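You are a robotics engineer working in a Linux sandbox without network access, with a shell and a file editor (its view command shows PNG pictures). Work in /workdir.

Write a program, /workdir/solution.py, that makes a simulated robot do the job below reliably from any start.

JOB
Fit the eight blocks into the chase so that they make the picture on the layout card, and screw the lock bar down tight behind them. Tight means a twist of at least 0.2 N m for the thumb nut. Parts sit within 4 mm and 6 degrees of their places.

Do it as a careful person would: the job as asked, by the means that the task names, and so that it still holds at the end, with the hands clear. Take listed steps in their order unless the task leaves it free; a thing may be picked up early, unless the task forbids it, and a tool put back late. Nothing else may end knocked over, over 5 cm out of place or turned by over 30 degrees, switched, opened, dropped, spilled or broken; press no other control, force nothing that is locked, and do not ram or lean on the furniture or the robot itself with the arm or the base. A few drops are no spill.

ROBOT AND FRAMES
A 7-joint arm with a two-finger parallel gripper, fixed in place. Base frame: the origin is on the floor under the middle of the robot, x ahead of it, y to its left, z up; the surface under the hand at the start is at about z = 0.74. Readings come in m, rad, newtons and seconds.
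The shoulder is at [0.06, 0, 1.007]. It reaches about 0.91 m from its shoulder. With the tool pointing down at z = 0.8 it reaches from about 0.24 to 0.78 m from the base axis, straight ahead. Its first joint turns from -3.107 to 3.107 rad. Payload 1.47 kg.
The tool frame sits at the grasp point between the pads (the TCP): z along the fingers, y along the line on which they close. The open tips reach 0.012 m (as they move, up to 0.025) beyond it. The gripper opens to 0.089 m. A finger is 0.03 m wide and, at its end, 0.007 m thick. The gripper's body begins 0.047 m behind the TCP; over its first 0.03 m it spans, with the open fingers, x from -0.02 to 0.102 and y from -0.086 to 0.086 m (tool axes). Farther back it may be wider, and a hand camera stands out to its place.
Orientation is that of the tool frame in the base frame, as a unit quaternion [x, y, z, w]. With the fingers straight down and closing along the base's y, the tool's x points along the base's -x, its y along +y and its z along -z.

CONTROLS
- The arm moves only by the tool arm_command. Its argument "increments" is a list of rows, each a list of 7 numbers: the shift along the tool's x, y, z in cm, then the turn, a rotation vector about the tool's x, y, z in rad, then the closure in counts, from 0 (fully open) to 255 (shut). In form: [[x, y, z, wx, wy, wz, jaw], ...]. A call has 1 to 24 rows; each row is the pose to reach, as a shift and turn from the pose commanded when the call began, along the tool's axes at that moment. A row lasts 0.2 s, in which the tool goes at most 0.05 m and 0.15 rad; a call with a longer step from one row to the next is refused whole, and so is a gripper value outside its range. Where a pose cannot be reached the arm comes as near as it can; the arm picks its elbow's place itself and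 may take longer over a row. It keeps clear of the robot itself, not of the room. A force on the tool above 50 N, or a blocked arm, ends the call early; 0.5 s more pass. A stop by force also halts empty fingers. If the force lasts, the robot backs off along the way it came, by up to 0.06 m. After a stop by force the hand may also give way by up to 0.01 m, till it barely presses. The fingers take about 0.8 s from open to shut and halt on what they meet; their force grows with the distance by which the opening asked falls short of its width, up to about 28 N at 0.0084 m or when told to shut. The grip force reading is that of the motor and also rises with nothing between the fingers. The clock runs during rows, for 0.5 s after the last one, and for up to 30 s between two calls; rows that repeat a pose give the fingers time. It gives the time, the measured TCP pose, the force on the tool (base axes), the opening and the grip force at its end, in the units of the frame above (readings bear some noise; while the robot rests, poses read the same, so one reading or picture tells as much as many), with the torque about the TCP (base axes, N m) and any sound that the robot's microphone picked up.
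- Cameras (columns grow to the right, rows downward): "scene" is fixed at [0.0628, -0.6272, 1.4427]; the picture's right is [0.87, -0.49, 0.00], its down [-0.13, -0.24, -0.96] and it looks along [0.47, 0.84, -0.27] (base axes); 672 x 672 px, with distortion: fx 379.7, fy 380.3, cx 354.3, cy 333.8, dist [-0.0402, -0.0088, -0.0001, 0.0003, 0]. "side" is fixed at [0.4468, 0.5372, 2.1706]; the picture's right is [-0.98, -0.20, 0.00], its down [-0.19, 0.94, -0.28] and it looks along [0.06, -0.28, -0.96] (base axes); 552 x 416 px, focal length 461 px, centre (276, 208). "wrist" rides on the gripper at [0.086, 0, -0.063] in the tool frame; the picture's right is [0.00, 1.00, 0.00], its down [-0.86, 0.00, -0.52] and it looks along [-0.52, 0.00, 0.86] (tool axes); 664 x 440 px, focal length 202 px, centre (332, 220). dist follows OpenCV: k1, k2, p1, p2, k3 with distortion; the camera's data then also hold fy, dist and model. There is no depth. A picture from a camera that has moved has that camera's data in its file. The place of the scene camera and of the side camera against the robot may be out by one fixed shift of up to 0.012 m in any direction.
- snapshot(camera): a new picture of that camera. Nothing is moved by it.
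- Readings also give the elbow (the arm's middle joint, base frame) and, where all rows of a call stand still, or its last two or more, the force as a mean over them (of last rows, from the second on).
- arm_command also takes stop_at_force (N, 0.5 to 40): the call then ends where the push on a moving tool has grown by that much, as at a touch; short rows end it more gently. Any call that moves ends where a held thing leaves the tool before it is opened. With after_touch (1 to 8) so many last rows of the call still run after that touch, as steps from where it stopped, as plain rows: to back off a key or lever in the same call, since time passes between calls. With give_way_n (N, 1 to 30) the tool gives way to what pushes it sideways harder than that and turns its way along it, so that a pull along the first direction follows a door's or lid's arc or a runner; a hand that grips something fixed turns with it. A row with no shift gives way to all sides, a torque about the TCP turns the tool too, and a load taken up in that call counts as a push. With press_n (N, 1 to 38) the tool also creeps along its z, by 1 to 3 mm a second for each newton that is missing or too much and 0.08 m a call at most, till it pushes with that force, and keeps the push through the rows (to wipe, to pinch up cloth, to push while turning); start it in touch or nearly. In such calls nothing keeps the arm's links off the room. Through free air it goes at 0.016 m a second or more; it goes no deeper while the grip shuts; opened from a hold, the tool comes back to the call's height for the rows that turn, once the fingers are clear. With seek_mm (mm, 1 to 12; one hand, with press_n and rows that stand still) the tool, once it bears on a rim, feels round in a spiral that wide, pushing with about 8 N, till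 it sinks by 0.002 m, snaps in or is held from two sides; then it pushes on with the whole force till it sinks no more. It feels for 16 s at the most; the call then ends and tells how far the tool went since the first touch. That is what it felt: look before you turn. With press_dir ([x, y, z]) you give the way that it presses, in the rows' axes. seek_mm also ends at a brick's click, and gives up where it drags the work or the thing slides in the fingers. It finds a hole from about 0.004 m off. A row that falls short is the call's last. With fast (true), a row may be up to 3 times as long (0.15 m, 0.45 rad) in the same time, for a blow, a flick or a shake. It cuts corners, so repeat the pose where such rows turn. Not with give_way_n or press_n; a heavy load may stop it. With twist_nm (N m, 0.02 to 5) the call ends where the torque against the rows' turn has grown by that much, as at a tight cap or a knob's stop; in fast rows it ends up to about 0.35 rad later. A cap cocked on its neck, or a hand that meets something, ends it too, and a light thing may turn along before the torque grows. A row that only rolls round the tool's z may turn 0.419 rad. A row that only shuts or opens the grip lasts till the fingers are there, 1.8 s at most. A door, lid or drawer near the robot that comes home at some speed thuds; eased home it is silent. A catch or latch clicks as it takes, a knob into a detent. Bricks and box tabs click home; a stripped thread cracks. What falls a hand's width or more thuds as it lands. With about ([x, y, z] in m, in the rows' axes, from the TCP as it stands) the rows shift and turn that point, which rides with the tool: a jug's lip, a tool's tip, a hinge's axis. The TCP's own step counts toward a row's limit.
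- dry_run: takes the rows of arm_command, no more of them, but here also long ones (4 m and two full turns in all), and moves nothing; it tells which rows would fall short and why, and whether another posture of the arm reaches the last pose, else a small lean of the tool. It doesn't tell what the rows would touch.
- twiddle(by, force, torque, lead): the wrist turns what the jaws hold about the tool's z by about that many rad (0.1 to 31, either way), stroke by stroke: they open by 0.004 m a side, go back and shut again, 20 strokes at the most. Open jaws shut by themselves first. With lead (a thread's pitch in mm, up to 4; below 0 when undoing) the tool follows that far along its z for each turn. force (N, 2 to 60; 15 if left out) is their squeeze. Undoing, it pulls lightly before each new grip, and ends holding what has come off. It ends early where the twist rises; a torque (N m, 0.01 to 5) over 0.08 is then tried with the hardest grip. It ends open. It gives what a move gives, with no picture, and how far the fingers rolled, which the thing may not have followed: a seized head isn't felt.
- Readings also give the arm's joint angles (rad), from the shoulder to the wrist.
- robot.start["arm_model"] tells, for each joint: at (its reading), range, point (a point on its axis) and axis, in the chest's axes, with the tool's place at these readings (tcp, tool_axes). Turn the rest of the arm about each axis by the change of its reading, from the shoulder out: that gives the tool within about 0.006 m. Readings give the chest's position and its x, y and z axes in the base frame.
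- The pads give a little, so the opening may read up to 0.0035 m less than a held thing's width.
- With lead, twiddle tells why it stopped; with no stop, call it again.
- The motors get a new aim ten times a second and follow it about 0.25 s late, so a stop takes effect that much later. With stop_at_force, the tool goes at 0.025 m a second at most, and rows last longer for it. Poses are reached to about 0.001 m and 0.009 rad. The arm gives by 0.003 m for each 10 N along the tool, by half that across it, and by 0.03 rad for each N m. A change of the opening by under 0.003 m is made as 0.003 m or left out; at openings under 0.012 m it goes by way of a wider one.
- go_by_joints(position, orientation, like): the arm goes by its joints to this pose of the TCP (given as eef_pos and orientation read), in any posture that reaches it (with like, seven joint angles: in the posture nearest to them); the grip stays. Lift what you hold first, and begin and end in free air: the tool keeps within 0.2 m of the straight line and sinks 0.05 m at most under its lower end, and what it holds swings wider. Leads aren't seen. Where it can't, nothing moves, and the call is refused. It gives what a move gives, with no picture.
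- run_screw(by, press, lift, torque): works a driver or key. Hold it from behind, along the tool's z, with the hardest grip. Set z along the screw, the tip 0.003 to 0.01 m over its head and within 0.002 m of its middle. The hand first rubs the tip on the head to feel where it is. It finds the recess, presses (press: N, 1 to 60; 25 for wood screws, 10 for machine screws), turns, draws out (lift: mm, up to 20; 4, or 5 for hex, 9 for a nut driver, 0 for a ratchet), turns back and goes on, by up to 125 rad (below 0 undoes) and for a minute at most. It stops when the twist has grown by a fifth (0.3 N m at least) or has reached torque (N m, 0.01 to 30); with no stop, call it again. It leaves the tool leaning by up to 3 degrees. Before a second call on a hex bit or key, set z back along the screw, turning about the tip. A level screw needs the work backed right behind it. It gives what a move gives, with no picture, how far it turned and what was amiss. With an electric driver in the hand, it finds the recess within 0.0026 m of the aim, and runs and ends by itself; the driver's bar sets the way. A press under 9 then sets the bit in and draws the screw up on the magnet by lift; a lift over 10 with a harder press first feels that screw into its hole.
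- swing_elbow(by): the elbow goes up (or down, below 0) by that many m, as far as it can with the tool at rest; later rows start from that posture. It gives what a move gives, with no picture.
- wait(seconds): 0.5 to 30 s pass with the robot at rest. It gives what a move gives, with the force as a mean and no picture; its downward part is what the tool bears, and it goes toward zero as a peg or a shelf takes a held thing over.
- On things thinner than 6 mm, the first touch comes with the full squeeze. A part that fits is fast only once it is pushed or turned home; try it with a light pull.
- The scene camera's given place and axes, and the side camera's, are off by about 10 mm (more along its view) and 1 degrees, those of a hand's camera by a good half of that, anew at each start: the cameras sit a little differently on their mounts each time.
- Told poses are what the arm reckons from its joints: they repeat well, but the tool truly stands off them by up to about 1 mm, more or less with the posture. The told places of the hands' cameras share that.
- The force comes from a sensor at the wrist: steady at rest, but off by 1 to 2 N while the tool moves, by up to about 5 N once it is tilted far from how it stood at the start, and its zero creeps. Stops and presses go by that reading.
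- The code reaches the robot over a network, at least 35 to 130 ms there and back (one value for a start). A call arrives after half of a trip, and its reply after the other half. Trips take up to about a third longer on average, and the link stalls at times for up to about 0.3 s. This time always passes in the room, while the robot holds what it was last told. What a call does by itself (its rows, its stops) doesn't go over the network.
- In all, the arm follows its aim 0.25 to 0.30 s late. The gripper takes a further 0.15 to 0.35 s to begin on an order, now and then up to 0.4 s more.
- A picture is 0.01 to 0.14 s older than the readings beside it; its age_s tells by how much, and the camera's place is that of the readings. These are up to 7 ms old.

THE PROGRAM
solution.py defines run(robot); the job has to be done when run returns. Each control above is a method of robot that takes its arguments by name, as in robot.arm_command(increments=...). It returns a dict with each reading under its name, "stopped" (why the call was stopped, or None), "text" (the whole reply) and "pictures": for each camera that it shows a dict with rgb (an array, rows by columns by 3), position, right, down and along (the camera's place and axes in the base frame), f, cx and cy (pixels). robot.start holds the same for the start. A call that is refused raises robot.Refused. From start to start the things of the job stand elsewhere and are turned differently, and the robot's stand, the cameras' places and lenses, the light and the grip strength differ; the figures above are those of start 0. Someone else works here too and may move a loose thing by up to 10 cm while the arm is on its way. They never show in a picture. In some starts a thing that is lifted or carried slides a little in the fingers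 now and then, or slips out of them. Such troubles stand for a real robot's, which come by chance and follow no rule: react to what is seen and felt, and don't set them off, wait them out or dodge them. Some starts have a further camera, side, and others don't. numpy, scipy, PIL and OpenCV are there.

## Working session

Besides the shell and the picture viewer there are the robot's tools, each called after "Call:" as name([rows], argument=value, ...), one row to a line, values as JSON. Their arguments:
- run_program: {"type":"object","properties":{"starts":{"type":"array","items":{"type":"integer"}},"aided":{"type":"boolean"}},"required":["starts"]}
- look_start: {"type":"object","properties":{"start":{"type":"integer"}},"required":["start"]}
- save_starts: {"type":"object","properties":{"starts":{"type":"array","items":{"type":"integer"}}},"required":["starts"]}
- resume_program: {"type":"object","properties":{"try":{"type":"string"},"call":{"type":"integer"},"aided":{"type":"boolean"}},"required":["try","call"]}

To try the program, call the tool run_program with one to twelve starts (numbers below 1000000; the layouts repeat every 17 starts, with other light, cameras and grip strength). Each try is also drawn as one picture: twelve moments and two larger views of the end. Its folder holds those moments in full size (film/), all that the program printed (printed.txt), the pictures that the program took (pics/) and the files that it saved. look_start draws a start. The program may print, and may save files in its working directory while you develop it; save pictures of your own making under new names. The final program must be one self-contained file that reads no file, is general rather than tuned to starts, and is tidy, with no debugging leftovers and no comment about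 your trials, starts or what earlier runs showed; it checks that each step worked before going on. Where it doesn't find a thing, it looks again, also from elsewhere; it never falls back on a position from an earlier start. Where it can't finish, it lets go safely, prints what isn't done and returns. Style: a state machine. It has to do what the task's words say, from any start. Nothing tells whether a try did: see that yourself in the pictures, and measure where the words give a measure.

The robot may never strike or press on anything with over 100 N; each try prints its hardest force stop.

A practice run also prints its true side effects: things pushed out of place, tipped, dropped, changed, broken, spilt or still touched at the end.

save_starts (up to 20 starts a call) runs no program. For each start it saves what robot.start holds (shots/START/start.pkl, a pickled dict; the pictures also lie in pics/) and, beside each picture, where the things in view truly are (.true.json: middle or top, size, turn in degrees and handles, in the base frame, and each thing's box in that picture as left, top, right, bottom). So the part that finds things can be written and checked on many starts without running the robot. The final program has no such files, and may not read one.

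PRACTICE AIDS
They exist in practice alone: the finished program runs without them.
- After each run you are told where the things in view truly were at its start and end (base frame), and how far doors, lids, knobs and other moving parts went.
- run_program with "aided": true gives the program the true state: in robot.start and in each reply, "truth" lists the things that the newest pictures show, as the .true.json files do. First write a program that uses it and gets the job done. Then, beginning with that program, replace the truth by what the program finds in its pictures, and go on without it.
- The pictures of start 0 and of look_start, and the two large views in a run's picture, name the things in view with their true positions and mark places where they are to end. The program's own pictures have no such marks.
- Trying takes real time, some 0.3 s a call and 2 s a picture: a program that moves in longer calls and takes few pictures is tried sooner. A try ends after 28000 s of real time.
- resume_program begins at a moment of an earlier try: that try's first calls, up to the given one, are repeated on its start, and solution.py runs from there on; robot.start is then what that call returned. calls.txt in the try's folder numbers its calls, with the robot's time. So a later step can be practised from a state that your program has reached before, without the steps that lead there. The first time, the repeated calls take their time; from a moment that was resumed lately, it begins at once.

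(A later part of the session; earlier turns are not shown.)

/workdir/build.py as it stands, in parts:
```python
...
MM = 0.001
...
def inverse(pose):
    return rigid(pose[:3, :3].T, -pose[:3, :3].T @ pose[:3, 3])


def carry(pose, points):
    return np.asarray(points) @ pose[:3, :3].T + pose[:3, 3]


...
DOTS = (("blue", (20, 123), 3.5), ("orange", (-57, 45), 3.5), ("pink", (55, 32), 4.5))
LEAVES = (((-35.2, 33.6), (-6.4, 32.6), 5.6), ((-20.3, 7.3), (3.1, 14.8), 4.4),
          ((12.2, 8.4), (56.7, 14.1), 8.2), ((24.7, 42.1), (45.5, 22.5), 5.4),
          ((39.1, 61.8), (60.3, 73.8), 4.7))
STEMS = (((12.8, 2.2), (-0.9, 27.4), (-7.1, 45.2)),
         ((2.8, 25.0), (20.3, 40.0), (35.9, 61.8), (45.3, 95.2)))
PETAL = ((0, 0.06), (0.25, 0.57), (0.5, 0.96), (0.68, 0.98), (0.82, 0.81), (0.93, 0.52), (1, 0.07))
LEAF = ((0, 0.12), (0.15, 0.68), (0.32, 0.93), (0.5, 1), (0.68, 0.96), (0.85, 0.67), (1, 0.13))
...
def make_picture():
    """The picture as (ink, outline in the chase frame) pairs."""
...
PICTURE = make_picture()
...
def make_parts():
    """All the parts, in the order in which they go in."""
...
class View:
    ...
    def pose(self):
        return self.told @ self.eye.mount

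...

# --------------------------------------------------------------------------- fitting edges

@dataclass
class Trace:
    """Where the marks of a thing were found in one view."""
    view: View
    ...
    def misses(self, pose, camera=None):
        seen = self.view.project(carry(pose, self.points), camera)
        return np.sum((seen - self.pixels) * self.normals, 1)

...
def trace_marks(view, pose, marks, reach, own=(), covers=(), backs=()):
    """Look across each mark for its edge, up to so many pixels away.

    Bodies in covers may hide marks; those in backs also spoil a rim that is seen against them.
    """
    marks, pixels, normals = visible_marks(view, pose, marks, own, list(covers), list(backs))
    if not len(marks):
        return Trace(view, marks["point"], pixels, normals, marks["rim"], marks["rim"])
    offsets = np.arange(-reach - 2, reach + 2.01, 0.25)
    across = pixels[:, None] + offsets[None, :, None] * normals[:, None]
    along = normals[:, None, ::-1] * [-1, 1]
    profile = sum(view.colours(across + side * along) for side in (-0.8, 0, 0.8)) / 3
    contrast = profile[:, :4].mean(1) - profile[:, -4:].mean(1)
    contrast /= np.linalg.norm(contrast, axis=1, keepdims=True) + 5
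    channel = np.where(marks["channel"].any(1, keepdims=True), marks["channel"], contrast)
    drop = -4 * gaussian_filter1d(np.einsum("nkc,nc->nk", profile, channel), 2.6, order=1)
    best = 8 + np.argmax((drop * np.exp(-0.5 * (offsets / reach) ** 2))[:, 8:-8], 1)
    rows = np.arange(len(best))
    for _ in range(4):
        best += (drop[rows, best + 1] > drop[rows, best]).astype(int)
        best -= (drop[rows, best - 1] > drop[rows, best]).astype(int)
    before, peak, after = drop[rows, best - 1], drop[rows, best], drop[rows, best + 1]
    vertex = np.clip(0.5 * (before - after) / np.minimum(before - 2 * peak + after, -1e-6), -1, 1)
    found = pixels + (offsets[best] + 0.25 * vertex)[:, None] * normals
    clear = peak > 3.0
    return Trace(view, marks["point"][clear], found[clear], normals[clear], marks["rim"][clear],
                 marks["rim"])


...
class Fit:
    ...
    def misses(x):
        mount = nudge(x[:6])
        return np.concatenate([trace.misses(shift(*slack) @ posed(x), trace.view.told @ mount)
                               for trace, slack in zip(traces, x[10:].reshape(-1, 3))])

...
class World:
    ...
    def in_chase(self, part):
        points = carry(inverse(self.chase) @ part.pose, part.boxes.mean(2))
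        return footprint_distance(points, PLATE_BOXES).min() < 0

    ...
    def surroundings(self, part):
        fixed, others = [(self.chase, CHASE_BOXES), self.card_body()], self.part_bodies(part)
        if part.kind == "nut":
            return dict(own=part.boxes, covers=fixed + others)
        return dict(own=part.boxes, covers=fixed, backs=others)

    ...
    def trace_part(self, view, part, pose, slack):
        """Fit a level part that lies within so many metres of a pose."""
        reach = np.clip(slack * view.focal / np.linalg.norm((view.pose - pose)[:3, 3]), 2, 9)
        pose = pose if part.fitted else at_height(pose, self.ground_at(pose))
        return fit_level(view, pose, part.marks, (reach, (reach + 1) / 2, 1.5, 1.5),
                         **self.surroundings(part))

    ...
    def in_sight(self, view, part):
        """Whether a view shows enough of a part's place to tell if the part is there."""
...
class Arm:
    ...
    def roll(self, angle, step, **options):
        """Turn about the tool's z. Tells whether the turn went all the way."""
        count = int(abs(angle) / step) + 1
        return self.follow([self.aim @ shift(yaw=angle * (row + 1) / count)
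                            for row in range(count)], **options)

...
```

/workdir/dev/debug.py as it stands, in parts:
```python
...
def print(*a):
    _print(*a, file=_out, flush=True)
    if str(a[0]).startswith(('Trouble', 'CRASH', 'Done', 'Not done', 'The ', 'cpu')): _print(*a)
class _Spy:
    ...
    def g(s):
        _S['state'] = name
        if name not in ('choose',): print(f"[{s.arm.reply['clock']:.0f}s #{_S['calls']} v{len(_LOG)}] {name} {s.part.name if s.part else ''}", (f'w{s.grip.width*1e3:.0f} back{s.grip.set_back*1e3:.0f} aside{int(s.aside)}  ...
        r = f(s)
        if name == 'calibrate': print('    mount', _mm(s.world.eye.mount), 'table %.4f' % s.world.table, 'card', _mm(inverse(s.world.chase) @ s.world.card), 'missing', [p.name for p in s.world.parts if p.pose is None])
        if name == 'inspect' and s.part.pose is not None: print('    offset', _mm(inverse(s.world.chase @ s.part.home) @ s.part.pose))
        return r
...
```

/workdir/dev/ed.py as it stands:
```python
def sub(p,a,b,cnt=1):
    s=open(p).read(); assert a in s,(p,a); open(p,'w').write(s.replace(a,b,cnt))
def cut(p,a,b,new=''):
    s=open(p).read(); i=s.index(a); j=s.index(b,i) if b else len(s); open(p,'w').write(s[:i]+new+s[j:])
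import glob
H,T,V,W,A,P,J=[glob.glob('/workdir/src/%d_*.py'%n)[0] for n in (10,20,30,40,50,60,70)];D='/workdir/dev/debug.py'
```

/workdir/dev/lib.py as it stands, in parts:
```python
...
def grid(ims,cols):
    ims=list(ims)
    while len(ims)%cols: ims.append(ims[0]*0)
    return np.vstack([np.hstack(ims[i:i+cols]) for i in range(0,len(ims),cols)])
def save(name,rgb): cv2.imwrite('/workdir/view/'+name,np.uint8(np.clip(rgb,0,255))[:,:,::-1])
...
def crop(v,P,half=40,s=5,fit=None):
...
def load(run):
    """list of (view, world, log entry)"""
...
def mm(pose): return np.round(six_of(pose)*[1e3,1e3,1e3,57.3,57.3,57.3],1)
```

```bash
cd /workdir/dev && cat > t6.py <<'E'
from lib import *
ims=[]
for run,name in (('016_start27','long block'),('016_start26','corner block')):
    V=load(run)
    i=[k for k,v in enumerate(V) if v.tag=='survey'][0]-1
    for v in V[i:i+3]:
        t=[t for t in v.truth if t['name']==name]
        print(run,v.tag,t)
        ims.append(v.raw)
save('a.png',grid(ims,3))
E
python3 t6.py
```

```text
016_start27 recover [{'name': 'long block', 'centre': [0.42, 0.176, 0.753], 'size': [0.078, 0.026, 0.024], 'yaw': -129.0, 'tilt': 90, 'foot_top_z': [0.74, 0.765]}]
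016_start27 survey [{'name': 'long block', 'centre': [0.42, 0.176, 0.753], 'size': [0.078, 0.026, 0.024], 'yaw': -129.0, 'tilt': 90, 'foot_top_z': [0.74, 0.765]}]
016_start27 survey [{'name': 'long block', 'centre': [0.42, 0.176, 0.753], 'size': [0.078, 0.026, 0.024], 'yaw': -129.0, 'tilt': 90, 'foot_top_z': [0.74, 0.765]}]
016_start26 recover [{'name': 'corner block', 'centre': [0.405, 0.472, 0.758], 'size': [0.052, 0.052, 0.024], 'yaw': 98.0, 'tilt': 15, 'foot_top_z': [0.74, 0.776]}]
016_start26 survey [{'name': 'corner block', 'centre': [0.405, 0.472, 0.758], 'size': [0.052, 0.052, 0.024], 'yaw': 98.0, 'tilt': 15, 'foot_top_z': [0.74, 0.776]}]
016_start26 approach [{'name': 'corner block', 'centre': [0.405, 0.472, 0.758], 'size': [0.052, 0.052, 0.024], 'yaw': 98.0, 'tilt': 15, 'foot_top_z': [0.74, 0.776]}]
```

View /workdir/view/a.png

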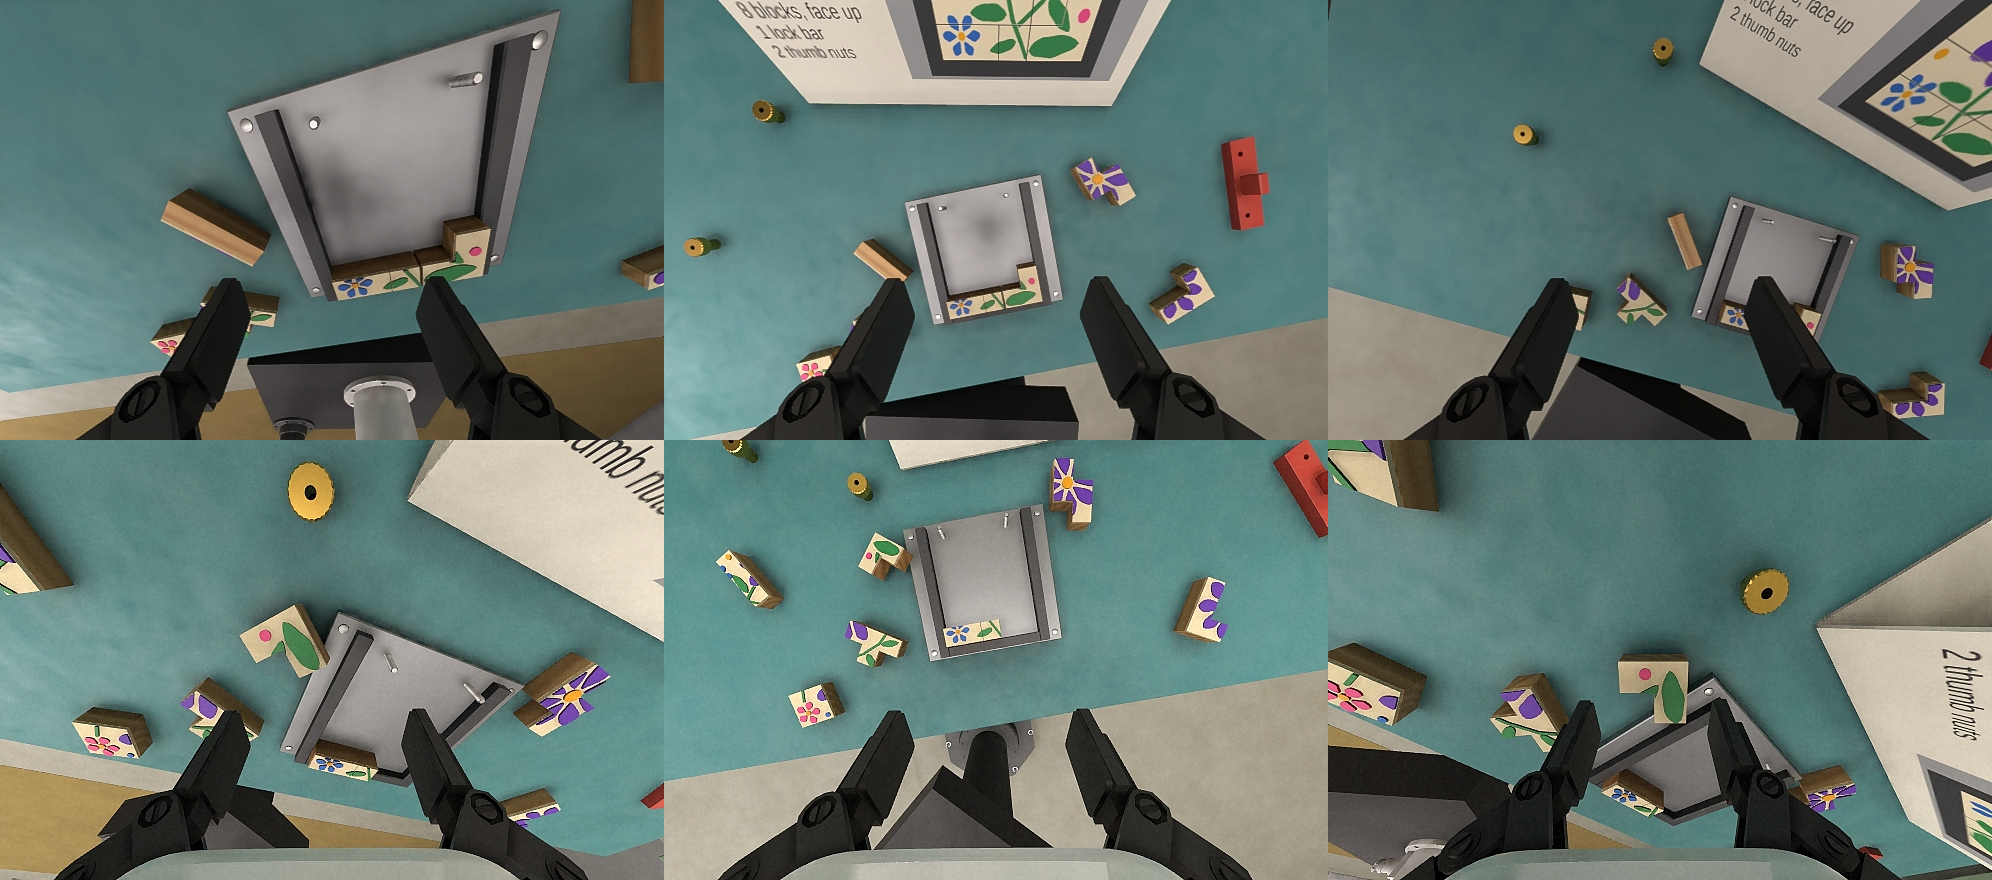

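```bash
cd /workdir/dev && cat > t6.py <<'E'
from lib import *
ims=[];rows=[]
for run in sorted(glob.glob('/workdir/runs/016_*')):
    V=load(os.path.basename(run))
    for i,v in enumerate(V):
        if v.tag=='inspect' and v.part.pose is not None:
            p=v.part;w=v.w
            f=w.trace_part(v,p,p.pose,4*MM); g=w.trace_part(v,p,p.pose,1.5*MM)
            t=g.trace;good=np.abs(t.misses(g.pose))<.8
            sh=[(int(np.sum(good&(t.rim==r))),int(np.sum(t.sought==r))) for r in (0,1)]
            H=inverse(w.chase@p.home)
            if min(f.agreement,g.agreement)<.8:
                print(run[-2:],i,p.name[:12],f'{f.agreement:.2f} {g.agreement:.2f}',sh,mm(H@p.pose)[[0,1,2,5]],mm(H@f.pose)[[0,1,2,5]],mm(H@g.pose)[[0,1,2,5]])
                if len(ims)<6: ims.append(crop(v,p.pose[:3,3]+[0,0,.02],80,4,g))
save('a.png',grid(ims,3))
E
python3 t6.py
```

```text
18 15 short block 0.68 0.68 [(86, 90), (15, 38)] [-0.   0.5 -0.4 -0.1] [-0.9  0.5  0.1 -0.6] [-0.9  0.5  0.1 -0.6]
18 16 short block 0.75 0.75 [(86, 90), (31, 57)] [0. 0. 0. 0.] [-0.9 -0.4 -0.1 -0.4] [-0.9 -0.4 -0.1 -0.4]
18 21 small square 0.72 0.72 [(36, 38), (11, 22)] [-1.3  0.6  0.3  0.1] [-1.1  0.1  0.1 -0.2] [-1.1  0.1  0.1 -0.2]
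18 43 branch block 0.79 0.79 [(110, 133), (36, 48)] [ 0.8 -1.2 -0.5  0. ] [ 1.1 -0.5 -0.3 -0.5] [ 1.1 -0.5 -0.3 -0.5]
18 49 zigzag block 0.79 0.79 [(114, 148), (37, 46)] [-0.3 -1.5  0.6  0.1] [ 1.  -0.6 -0.1  0.7] [ 1.  -0.6 -0.1  0.7]
18 54 large square 0.66 0.66 [(128, 134), (20, 54)] [ 0.7 -1.3  1.9  0. ] [ 0.7 -0.8 -0.  -0. ] [ 0.7 -0.8 -0.  -0. ]
18 63 hook block 0.80 0.80 [(55, 76), (39, 45)] [-0.5 18.  -0.1 -0.2] [-0.9 17.7  0.3 -0.2] [-0.9 17.7  0.3 -0.2]
18 64 hook block 0.67 0.67 [(72, 76), (23, 60)] [0. 0. 0. 0.] [ 0.2 -1.9  0.2 -0.3] [ 0.2 -1.9  0.2 -0.3]
19 40 zigzag block 0.76 0.28 [(52, 148), (10, 46)] [-0.2 -1.7  1.1  0.1] [-0.1  3.5  0.   1. ] [-0.9 -2.  -0.1 -0.1]
19 41 zigzag block 0.48 0.57 [(117, 148), (9, 26)] [0. 0. 0. 0.] [-0.9 -1.3 -0.1 -0.3] [-0.9 -1.2 -0.1 -0.4]
21 46 branch block 0.79 0.79 [(110, 133), (9, 12)] [ 0.6 -1.9 -0.1  0.1] [ 0.8 -0.2 -0.2 -0.4] [ 0.8 -0.2 -0.2 -0.4]
21 51 zigzag block 0.77 0.77 [(113, 148), (36, 46)] [-0.8 -1.8  0.3 -0.2] [-0.3 -1.3 -0.1 -0.1] [-0.3 -1.3 -0.1 -0.1]
21 61 hook block 0.80 0.80 [(60, 76), (63, 77)] [-1.2 17.8 -0.1  0.1] [-0.8 16.5  0.3 -0.2] [-0.8 16.5  0.3 -0.2]
21 74 left thumb n 0.24 0.17 [(0, 9), (8, 23)] [0. 0. 0. 0.] [  1.6   0.6 -12.    0. ] [  1.6   0.6 -12.   -0. ]
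21 79 right thumb  0.14 0.11 [(0, 9), (5, 22)] [0. 0. 0. 0.] [  1.2  -0.6 -12.   -0. ] [  1.2  -0.3 -12.    0. ]
25 15 short block 0.74 0.74 [(85, 90), (31, 57)] [-2.3  0.2 -0.9 -0.1] [-1.2  0.1 -0.1 -0.5] [-1.2  0.1 -0.1 -0.7]
25 36 branch block 0.80 0.80 [(113, 133), (36, 48)] [ 0.8 -2.   1.5  0.1] [ 0.7 -0.8 -0.4 -0.5] [ 0.7 -0.8 -0.4 -0.5]
25 41 zigzag block 0.79 0.79 [(118, 148), (36, 46)] [-0.2 -2.1 -0.1 -0.1] [-0.  -1.8 -0.1  0.1] [-0.  -1.8 -0.1  0.1]
25 52 hook block 0.71 0.71 [(63, 76), (36, 60)] [0. 0. 0. 0.] [ 0.2 -1.5  0.5 -0.6] [ 0.2 -1.5  0.5 -0.6]
30 40 branch block 0.80 0.80 [(105, 133), (69, 86)] [ 1.  17.   0.4  0.1] [ 0.9 16.8  0.  -0.1] [ 0.9 16.8  0.  -0.1]
30 46 zigzag block 0.79 0.79 [(119, 148), (36, 46)] [-0.7 -1.3  1.   0. ] [-0.6 -0.7  0.1 -0.2] [-0.6 -0.7  0.1 -0.2]
30 83 left thumb n 0.35 0.16 [(0, 9), (7, 22)] [0. 0. 0. 0.] [  1.7   0.8 -12.    0. ] [ -0.7   0.5 -12.   -0. ]
30 92 right thumb  0.28 0.26 [(3, 9), (4, 22)] [0. 0. 0. 0.] [  1.6   0.3 -12.    0. ] [  1.5   0.3 -12.    0. ]
33 34 branch block 0.78 0.78 [(114, 133), (34, 48)] [ 0.6 -1.6 -0.4  0.1] [ 0.8 -0.8 -0.3  0.1] [ 0.8 -0.8 -0.3  0.1]
33 39 zigzag block 0.77 0.77 [(118, 148), (34, 46)] [-0.5 -2.1 -0.  -0. ] [-0.4 -1.7  0.   0. ] [-0.4 -1.7  0.   0. ]
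```

View /workdir/view/a.png

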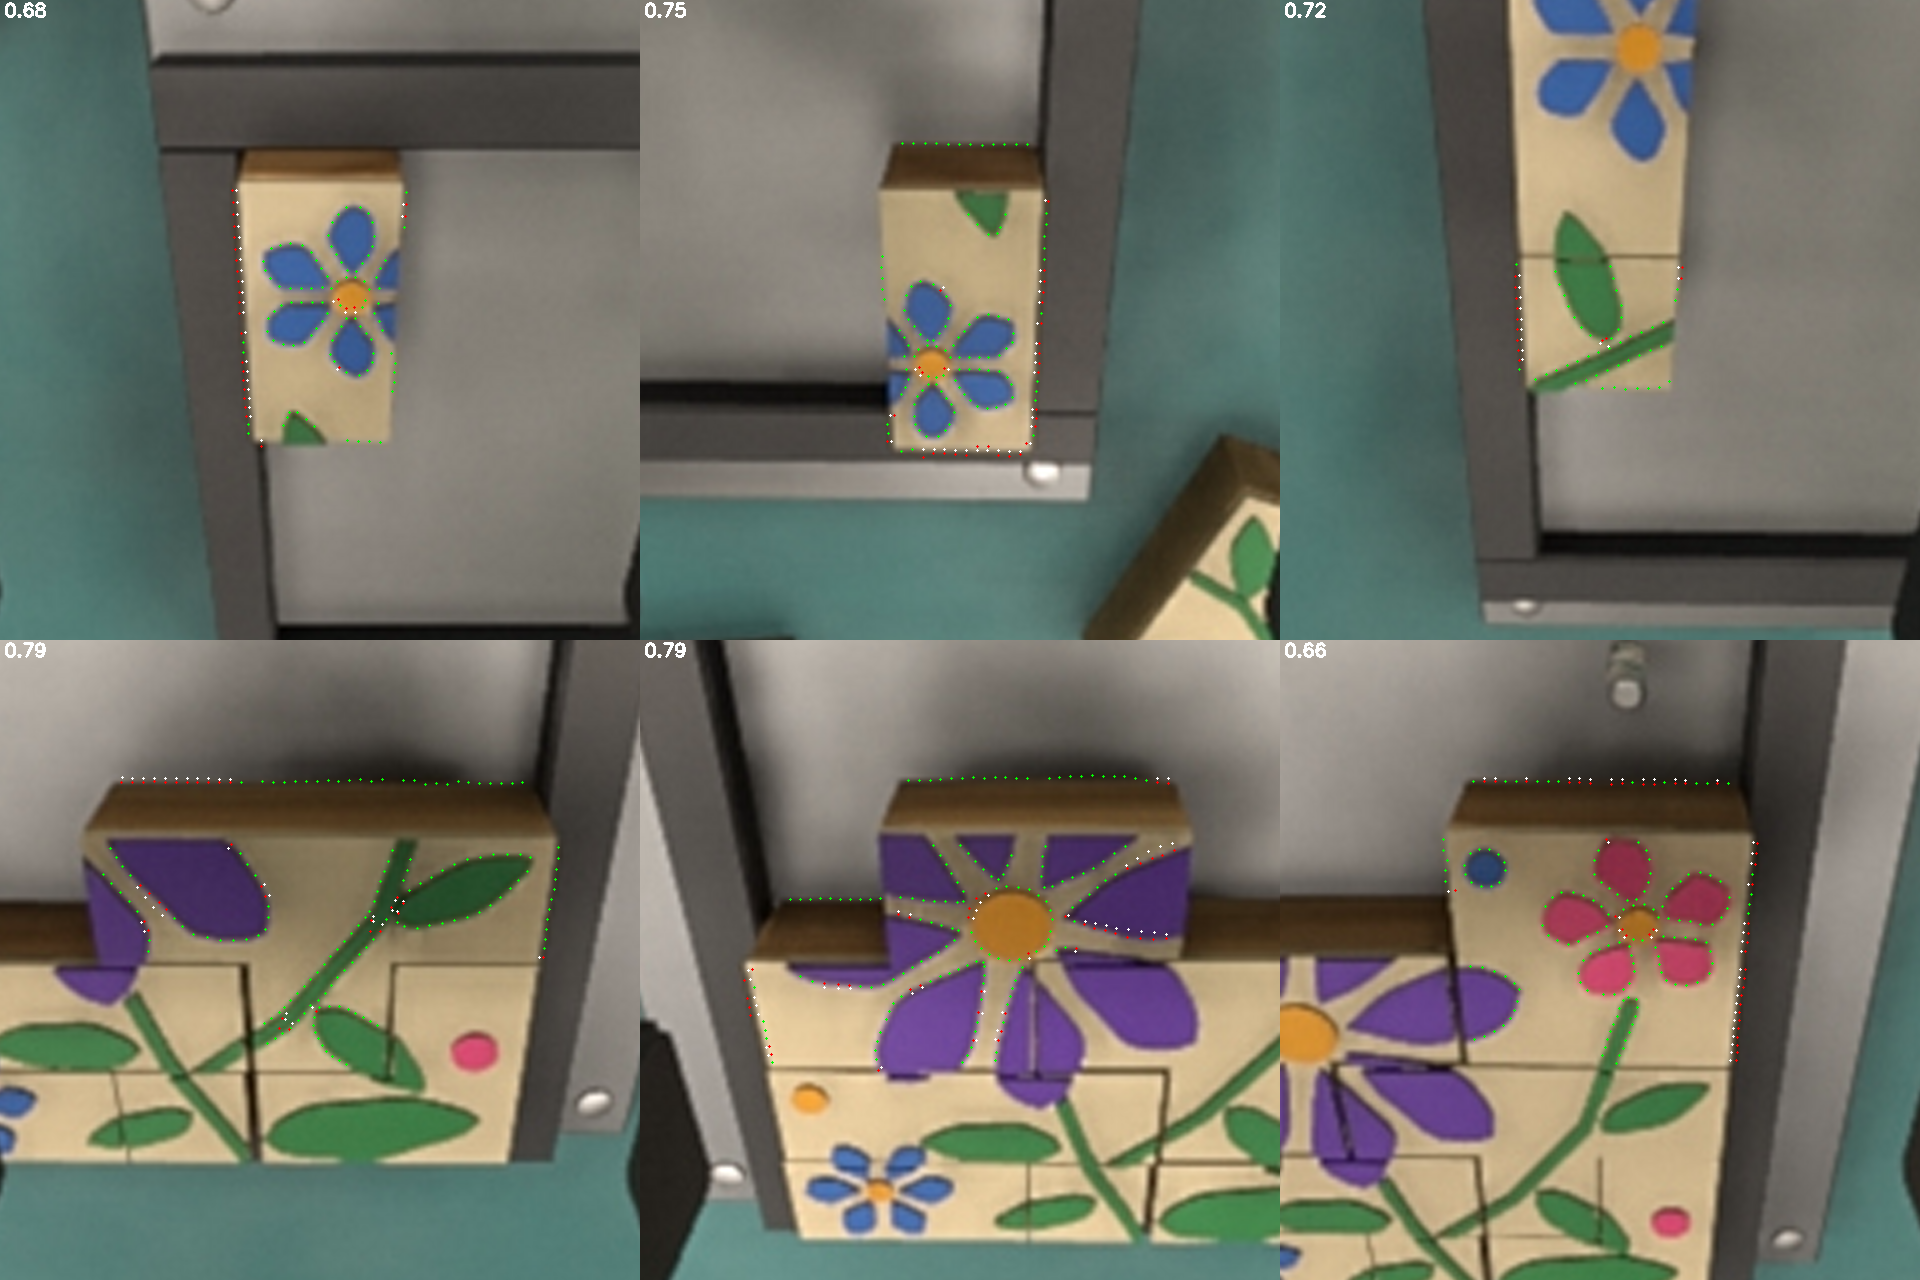

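```bash
cd /workdir/dev && python3 - <<'E'
from ed import *
sub(V,"""    contrast = profile[:, :4].mean(1)""","""    level = profile.mean(1, keepdims=True) + 1
    profile = level * (profile / level) ** GAMMA / GAMMA
    contrast = profile[:, :4].mean(1)""")
sub(V,"""# --------------------------------------------------------------------------- fitting edges
""","""# --------------------------------------------------------------------------- fitting edges

GAMMA = 2.2  # blurred edges keep their place only in linear light

""")
E
cat > t7.py <<'E'
import lib
from lib import *
S=[]
for run in sorted(glob.glob('/workdir/runs/016_*')):
    V=load(os.path.basename(run))
    S+=[(run[-2:],v) for v in V[:70] if v.tag in('inspect','approach','grasp') and v.part.pose is not None and v.part.kind=='block']
for g in (1,1.6,2.2,3):
    lib.GAMMA=g;print('gamma',g)
    for tag in ('approach','grasp','inspect'):
        A=[];R={}
        for r,v in S:
            if v.tag!=tag: continue
            f=v.w.trace_part(v,v.part,v.part.pose,4*MM)
            if f.agreement<.6: continue
            A.append(f.agreement);m=f.trace.misses(f.pose);t=f.trace
            for k,sel in (('ink',~t.rim),('top',t.rim&(t.points[:,2]>.01)),('foot',t.rim&(t.points[:,2]<.01))): R.setdefault(k,{}).setdefault(r,[]).extend(m[sel])
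        print(' ',tag,len(A),np.percentile(A,[0,10,50]).round(2),{k:np.round([np.median(x) for x in R[k].values()],1).tolist() for k in R})
E
python3 t7.py
```

```text
gamma 1
  approach 68 [0.87 0.9  0.96] {'ink': [0.1, -0.1, 0.2, 0.1, -0.1, -0.0, 0.0, -0.0], 'top': [-0.3, -0.3, -0.1, -0.1, -0.2, -0.1, -0.1, -0.2], 'foot': [0.2, 0.1, 0.2, 0.2, 0.2, 0.1, 0.1, 0.3]}
  grasp 132 [0.73 0.85 0.91] {'ink': [0.0, -0.1, 0.1, 0.1, -0.1, -0.1, -0.0, -0.1], 'top': [0.0, 0.2, 0.0, 0.1, 0.3, 0.2, 0.1, 0.2], 'foot': [0.2, 0.0, 0.1, 0.2, 0.2, 0.1, 0.1, 0.2]}
  inspect 56 [0.66 0.75 0.87] {'ink': [0.1, -0.1, 0.2, 0.1, -0.1, -0.0, 0.0, -0.0], 'top': [-0.7, -0.5, -0.3, -0.4, -0.5, -0.4, -0.1, -0.5], 'foot': [0.4, 0.1, 0.3, 0.3, 0.2, 0.2, 0.2, 0.2]}
gamma 1.6
  approach 68 [0.66 0.8  0.91] {'ink': [-0.0, -0.1, -0.0, -0.0, -0.2, -0.1, -0.1, -0.1], 'top': [0.4, 0.9, 0.2, 0.4, 0.7, 0.6, 0.3, 0.7], 'foot': [0.2, 0.1, 0.2, 0.2, 0.2, 0.1, 0.1, 0.2]}
  grasp 132 [0.69 0.8  0.89] {'ink': [-0.1, -0.2, -0.1, -0.1, -0.2, -0.2, -0.2, -0.1], 'top': [0.3, 0.6, 0.3, 0.3, 0.5, 0.4, 0.3, 0.5], 'foot': [0.1, 0.2, 0.1, 0.1, 0.1, 0.1, 0.1, 0.1]}
  inspect 56 [0.64 0.74 0.86] {'ink': [-0.0, -0.1, -0.0, -0.1, -0.2, -0.1, -0.1, -0.1], 'top': [-0.1, -0.0, 0.2, 0.2, 1.0, 0.1, 0.3, -0.1], 'foot': [0.2, 0.1, 0.2, 0.1, 0.1, 0.0, 0.1, 0.2]}
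gamma 2.2
  approach 67 [0.65 0.73 0.85] {'ink': [-0.2, -0.2, -0.1, -0.1, -0.2, -0.2, -0.2, -0.2], 'top': [0.6, 0.9, 0.5, 0.6, 0.8, 0.7, 0.5, 0.9], 'foot': [0.2, 0.1, 0.2, 0.1, 0.1, 0.2, 0.2, 0.1]}
  grasp 132 [0.64 0.73 0.84] {'ink': [-0.2, -0.2, -0.2, -0.2, -0.2, -0.2, -0.3, -0.2], 'top': [0.5, 0.7, 0.4, 0.5, 0.7, 0.5, 0.4, 0.6], 'foot': [0.2, 0.2, 0.1, 0.1, 0.1, 0.2, 0.1, 0.1]}
  inspect 51 [0.62 0.71 0.77] {'ink': [-0.2, -0.2, -0.2, -0.2, -0.2, -0.2, -0.2, -0.2], 'top': [0.9, 1.0, 0.5, 0.7, 1.4, 0.8, 0.5, 1.3], 'foot': [0.0, 0.0, 0.1, 0.0, -0.0, -0.1, 0.1, 0.0]}
gamma 3
  approach 67 [0.65 0.69 0.77] {'ink': [-0.3, -0.2, -0.3, -0.2, -0.3, -0.3, -0.3, -0.2], 'top': [0.7, 0.9, 0.6, 0.7, 0.8, 0.8, 0.6, 0.9], 'foot': [0.3, 0.1, 0.2, 0.1, 0.1, 0.3, 0.3, 0.1]}
  grasp 127 [0.61 0.69 0.78] {'ink': [-0.3, -0.3, -0.3, -0.3, -0.3, -0.3, -0.4, -0.3], 'top': [0.6, 0.7, 0.5, 0.5, 0.7, 0.6, 0.4, 0.7], 'foot': [0.2, 0.4, 0.2, 0.1, 0.1, 0.2, 0.1, 0.1]}
  inspect 50 [0.6  0.64 0.69] {'ink': [-0.3, -0.2, -0.3, -0.3, -0.3, -0.3, -0.3, -0.2], 'top': [0.9, 1.4, 0.5, 0.6, 1.3, 0.9, 0.6, 1.5], 'foot': [-0.0, -0.0, 0.2, -0.1, -0.1, -0.1, 0.2, -0.0]}
```

```bash
cd /workdir/dev && python3 - <<'E'
from ed import *
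sub(V,"""    level = profile.mean(1, keepdims=True) + 1
    profile = level * (profile / level) ** GAMMA / GAMMA
""","")
sub(V,"""
GAMMA = 2.2  # blurred edges keep their place only in linear light

""","")
E
cat > t7.py <<'E'
import lib
from lib import *
P=[]
for run in sorted(glob.glob('/workdir/runs/016_*')):
    for v in load(os.path.basename(run))[:70]:
      if v.tag in('inspect','approach','grasp') and v.part.pose is not None and v.part.kind=='block':
        f=v.w.trace_part(v,v.part,v.part.pose,4*MM)
        if f.agreement<.6: continue
        t=trace_marks(v,f.pose,v.part.marks,2.5,**v.w.surroundings(v.part))
        C=inverse(f.pose)@v.pose
        d=np.c_[(t.pixels-v.centre)/v.focal,np.ones(len(t.pixels))]@C[:3,:3].T
        X=C[:3,3]+d*((t.points[:,2]-C[2,3])/d[:,2])[:,None]
        P.append(np.c_[carry(v.part.home,X),carry(v.part.home,t.points),t.rim])
P=np.vstack(P)*1000;np.save('edgepts.npy',P)
s=10;im=np.full((1340,1340,3),255,np.uint8)
f=lambda p:np.int32(np.c_[(p[:,0]+67)*s,(132-p[:,1])*s])
for u,z in zip(f(P),P[:,2]): cv2.circle(im,tuple(u),1,(0,0,255) if z>23 or z<1 else (0,170,0),-1)
for ink,o in PICTURE: cv2.polylines(im,[f(o*1000)],True,(255,0,0),1)
save('a.png',im)
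E
python3 t7.py
```

```text
(no output)
```

View /workdir/view/a.png

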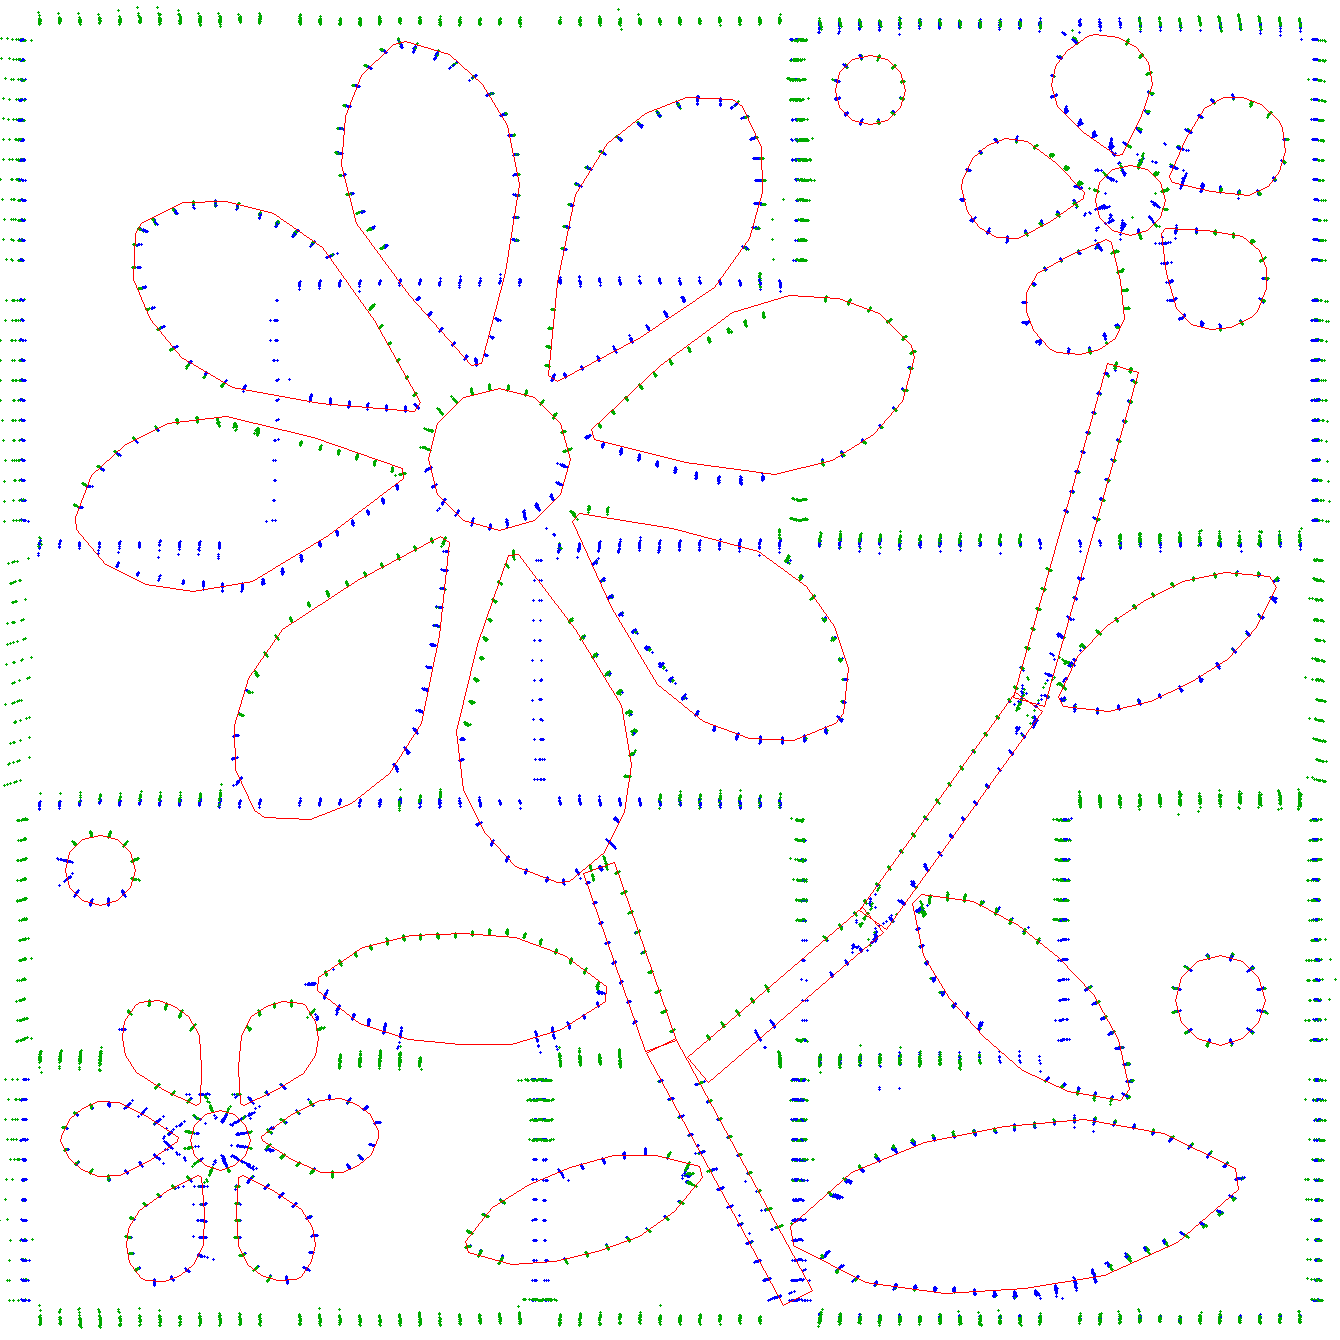

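```bash
cd /workdir/dev && cat > fitpic3.py <<'E'
import lib
from lib import *
from scipy.optimize import least_squares
S=[]
for run in sorted(glob.glob('/workdir/runs/016_*')):
    for v in load(os.path.basename(run))[:70]:
      if v.tag in('inspect','approach','grasp','bring'):
        for p in v.w.parts[:8]:
            if p.pose is not None and v.w.in_sight(v,p) and not (v.tag=='bring' and p is v.part) and (not p.fitted or v.tag=='inspect'): S.append((v,p))
print(len(S))
def flat(x): return [z for y in x for z in flat(y)] if isinstance(x,(tuple,list)) else ([] if isinstance(x,str) else [x])
def unflat(x,it): return tuple(unflat(y,it) for y in x) if isinstance(x,(tuple,list)) else (x if isinstance(x,str) else next(it))
NAMES='FLOWERS DOTS LEAVES STEMS PETAL LEAF'.split();T0=[getattr(lib,n) for n in NAMES];x0=np.array(flat(T0),float)
prior=np.r_[np.full(len(flat(T0[:4])),1.0),[1e-4,.1]*14]
def setp(x):
    for n,t in zip(NAMES,unflat(T0,iter(x))): setattr(lib,n,t)
    return lib.make_picture()
def sd(o,p):
    a=o[None];b=np.roll(o,-1,0)[None];d=b-a;t=np.clip(((p[:,None]-a)*d).sum(-1)/(d*d).sum(-1),0,1)
    e=p[:,None]-a-t[...,None]*d;D=np.linalg.norm(e,axis=-1);k=D.argmin(1);r=np.arange(len(p))
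    return D[r,k]*np.sign(e[r,k,0]*d[0,k,1]-e[r,k,1]*d[0,k,0])
x=x0.copy()
for it in range(3):
    lib.PICTURE=setp(x);parts={p.name:(i,p) for i,p in enumerate(make_parts())};G={};A=[]
    for v,p in S:
        i,q=parts[p.name];p.marks=q.marks
        f=v.w.trace_part(v,p,p.pose,3*MM)
        if f.agreement<.6: continue
        t=trace_marks(v,f.pose,p.marks,2,**v.w.surroundings(p));C=inverse(f.pose)@v.pose
        A.append(np.mean(np.abs(t.misses(f.pose))[~t.rim]<.8))
        d=np.c_[(t.pixels-v.centre)/v.focal,np.ones(len(t.pixels))]@C[:3,:3].T
        X=carry(p.home,C[:3,3]+d*((t.points[:,2]-C[2,3])/d[:,2])[:,None])*1e3;M=carry(p.home,t.points)*1e3
        for a,b,r in zip(X,M,t.rim):
            if not(r and v.w.in_chase(p)): G.setdefault((i,r,*b.round(3)),[]).append(a[:2])
    K=np.array([k for k in G if len(G[k])>2]);X=np.array([np.median(G[k],0) for k in G if len(G[k])>2]);blk=K[:,0].astype(int);rim=K[:,1]>0
    who=np.argmin([np.abs(sd(o*1e3,K[:,2:4])) for _,o in lib.PICTURE],0)
    mid=np.array([q.home[:2,3]*1e3 for _,q in parts.values()])[blk]
    ax=np.abs(((K[:,2:4]+[65,0])/26+.5)%1-.5).argmin(1)
    def res(y):
        pic=setp(y[:len(x0)]);o=y[len(x0):].reshape(8,3)[blk];Y=X+o[:,:2]+o[:,2:]/30*(X-mid)[:,::-1]*[-1,1]
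        r=[sd(ol*1e3,Y[(who==j)&~rim]) for j,(_,ol) in enumerate(pic)]
        return np.concatenate(r+[(Y-K[:,2:4])[np.arange(len(K)),ax][rim],.1*(y[:len(x0)]-x0)/prior])
    y0=np.r_[x,np.zeros(24)];r0=res(y0);s=least_squares(res,y0,loss='soft_l1',f_scale=.25,max_nfev=25);x=s.x[:len(x0)]
    print(it,np.percentile(A,[0,10,50]),np.percentile(np.abs(r0),[50,90,97]),np.percentile(np.abs(s.fun),[50,90,97]),np.abs(s.x[len(x0):]).max())
n=len(flat(T0[:4]))
for nm,t in zip(NAMES,unflat(T0,iter(np.r_[x[:n].round(1),x[n:].round(2)].tolist()))): print(nm,'=',t)
E
python3 fitpic3.py
```

```text
575
0 [0.486 0.761 0.896] [0.121 0.417 0.715] [0.11  0.411 0.641] 0.12558137388352136
1 [0.438 0.777 0.887] [0.112 0.403 0.649] [0.111 0.409 0.64 ] 0.06472025679404265
2 [0.43  0.784 0.892] [0.111 0.406 0.644] [0.109 0.405 0.653] 0.08738573841645637
FLOWERS = (('purple', (-16.9, 86.0), 7.2, 9.6, 42.5, 8.7, (13.8, 56.3, 103.2, 147.6, 189.1, 235.9, 279.1, 322.9)), ('pink', (46.0, 112.1), 3.4, 4.6, 16.9, 5.1, (26.8, 103.3, 174.9, 243.2, 317.5)), ('blue', (-45.0, 18.1), 2.9, 4.3, 15.7, 3.8, (2.0, 57.5, 123.1, 179.9, 241.3, 299.7)))
DOTS = (('blue', (19.9, 123.0), 3.5), ('orange', (-57.1, 45.1), 3.6), ('pink', (54.9, 32.1), 4.6))
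LEAVES = (((-34.9, 33.4), (-6.5, 32.4), 5.6), ((-20.1, 7.5), (2.3, 14.7), 4.4), ((13.2, 8.4), (56.9, 14.2), 8.2), ((25.0, 41.7), (45.5, 22.6), 5.4), ((39.1, 62.1), (60.5, 73.8), 4.7))
STEMS = (((12.7, 2.1), (-1.5, 28.4), (-7.4, 46.0)), ((2.7, 25.2), (19.4, 39.3), (35.8, 61.6), (45.5, 95.2)))
PETAL = ((0.0, 0.06), (0.25, 0.56), (0.5, 0.95), (0.68, 0.99), (0.82, 0.8), (0.93, 0.52), (1.0, 0.13))
LEAF = ((0.0, 0.17), (0.15, 0.71), (0.32, 0.93), (0.5, 1.01), (0.68, 0.94), (0.85, 0.64), (1.0, 0.14))
```

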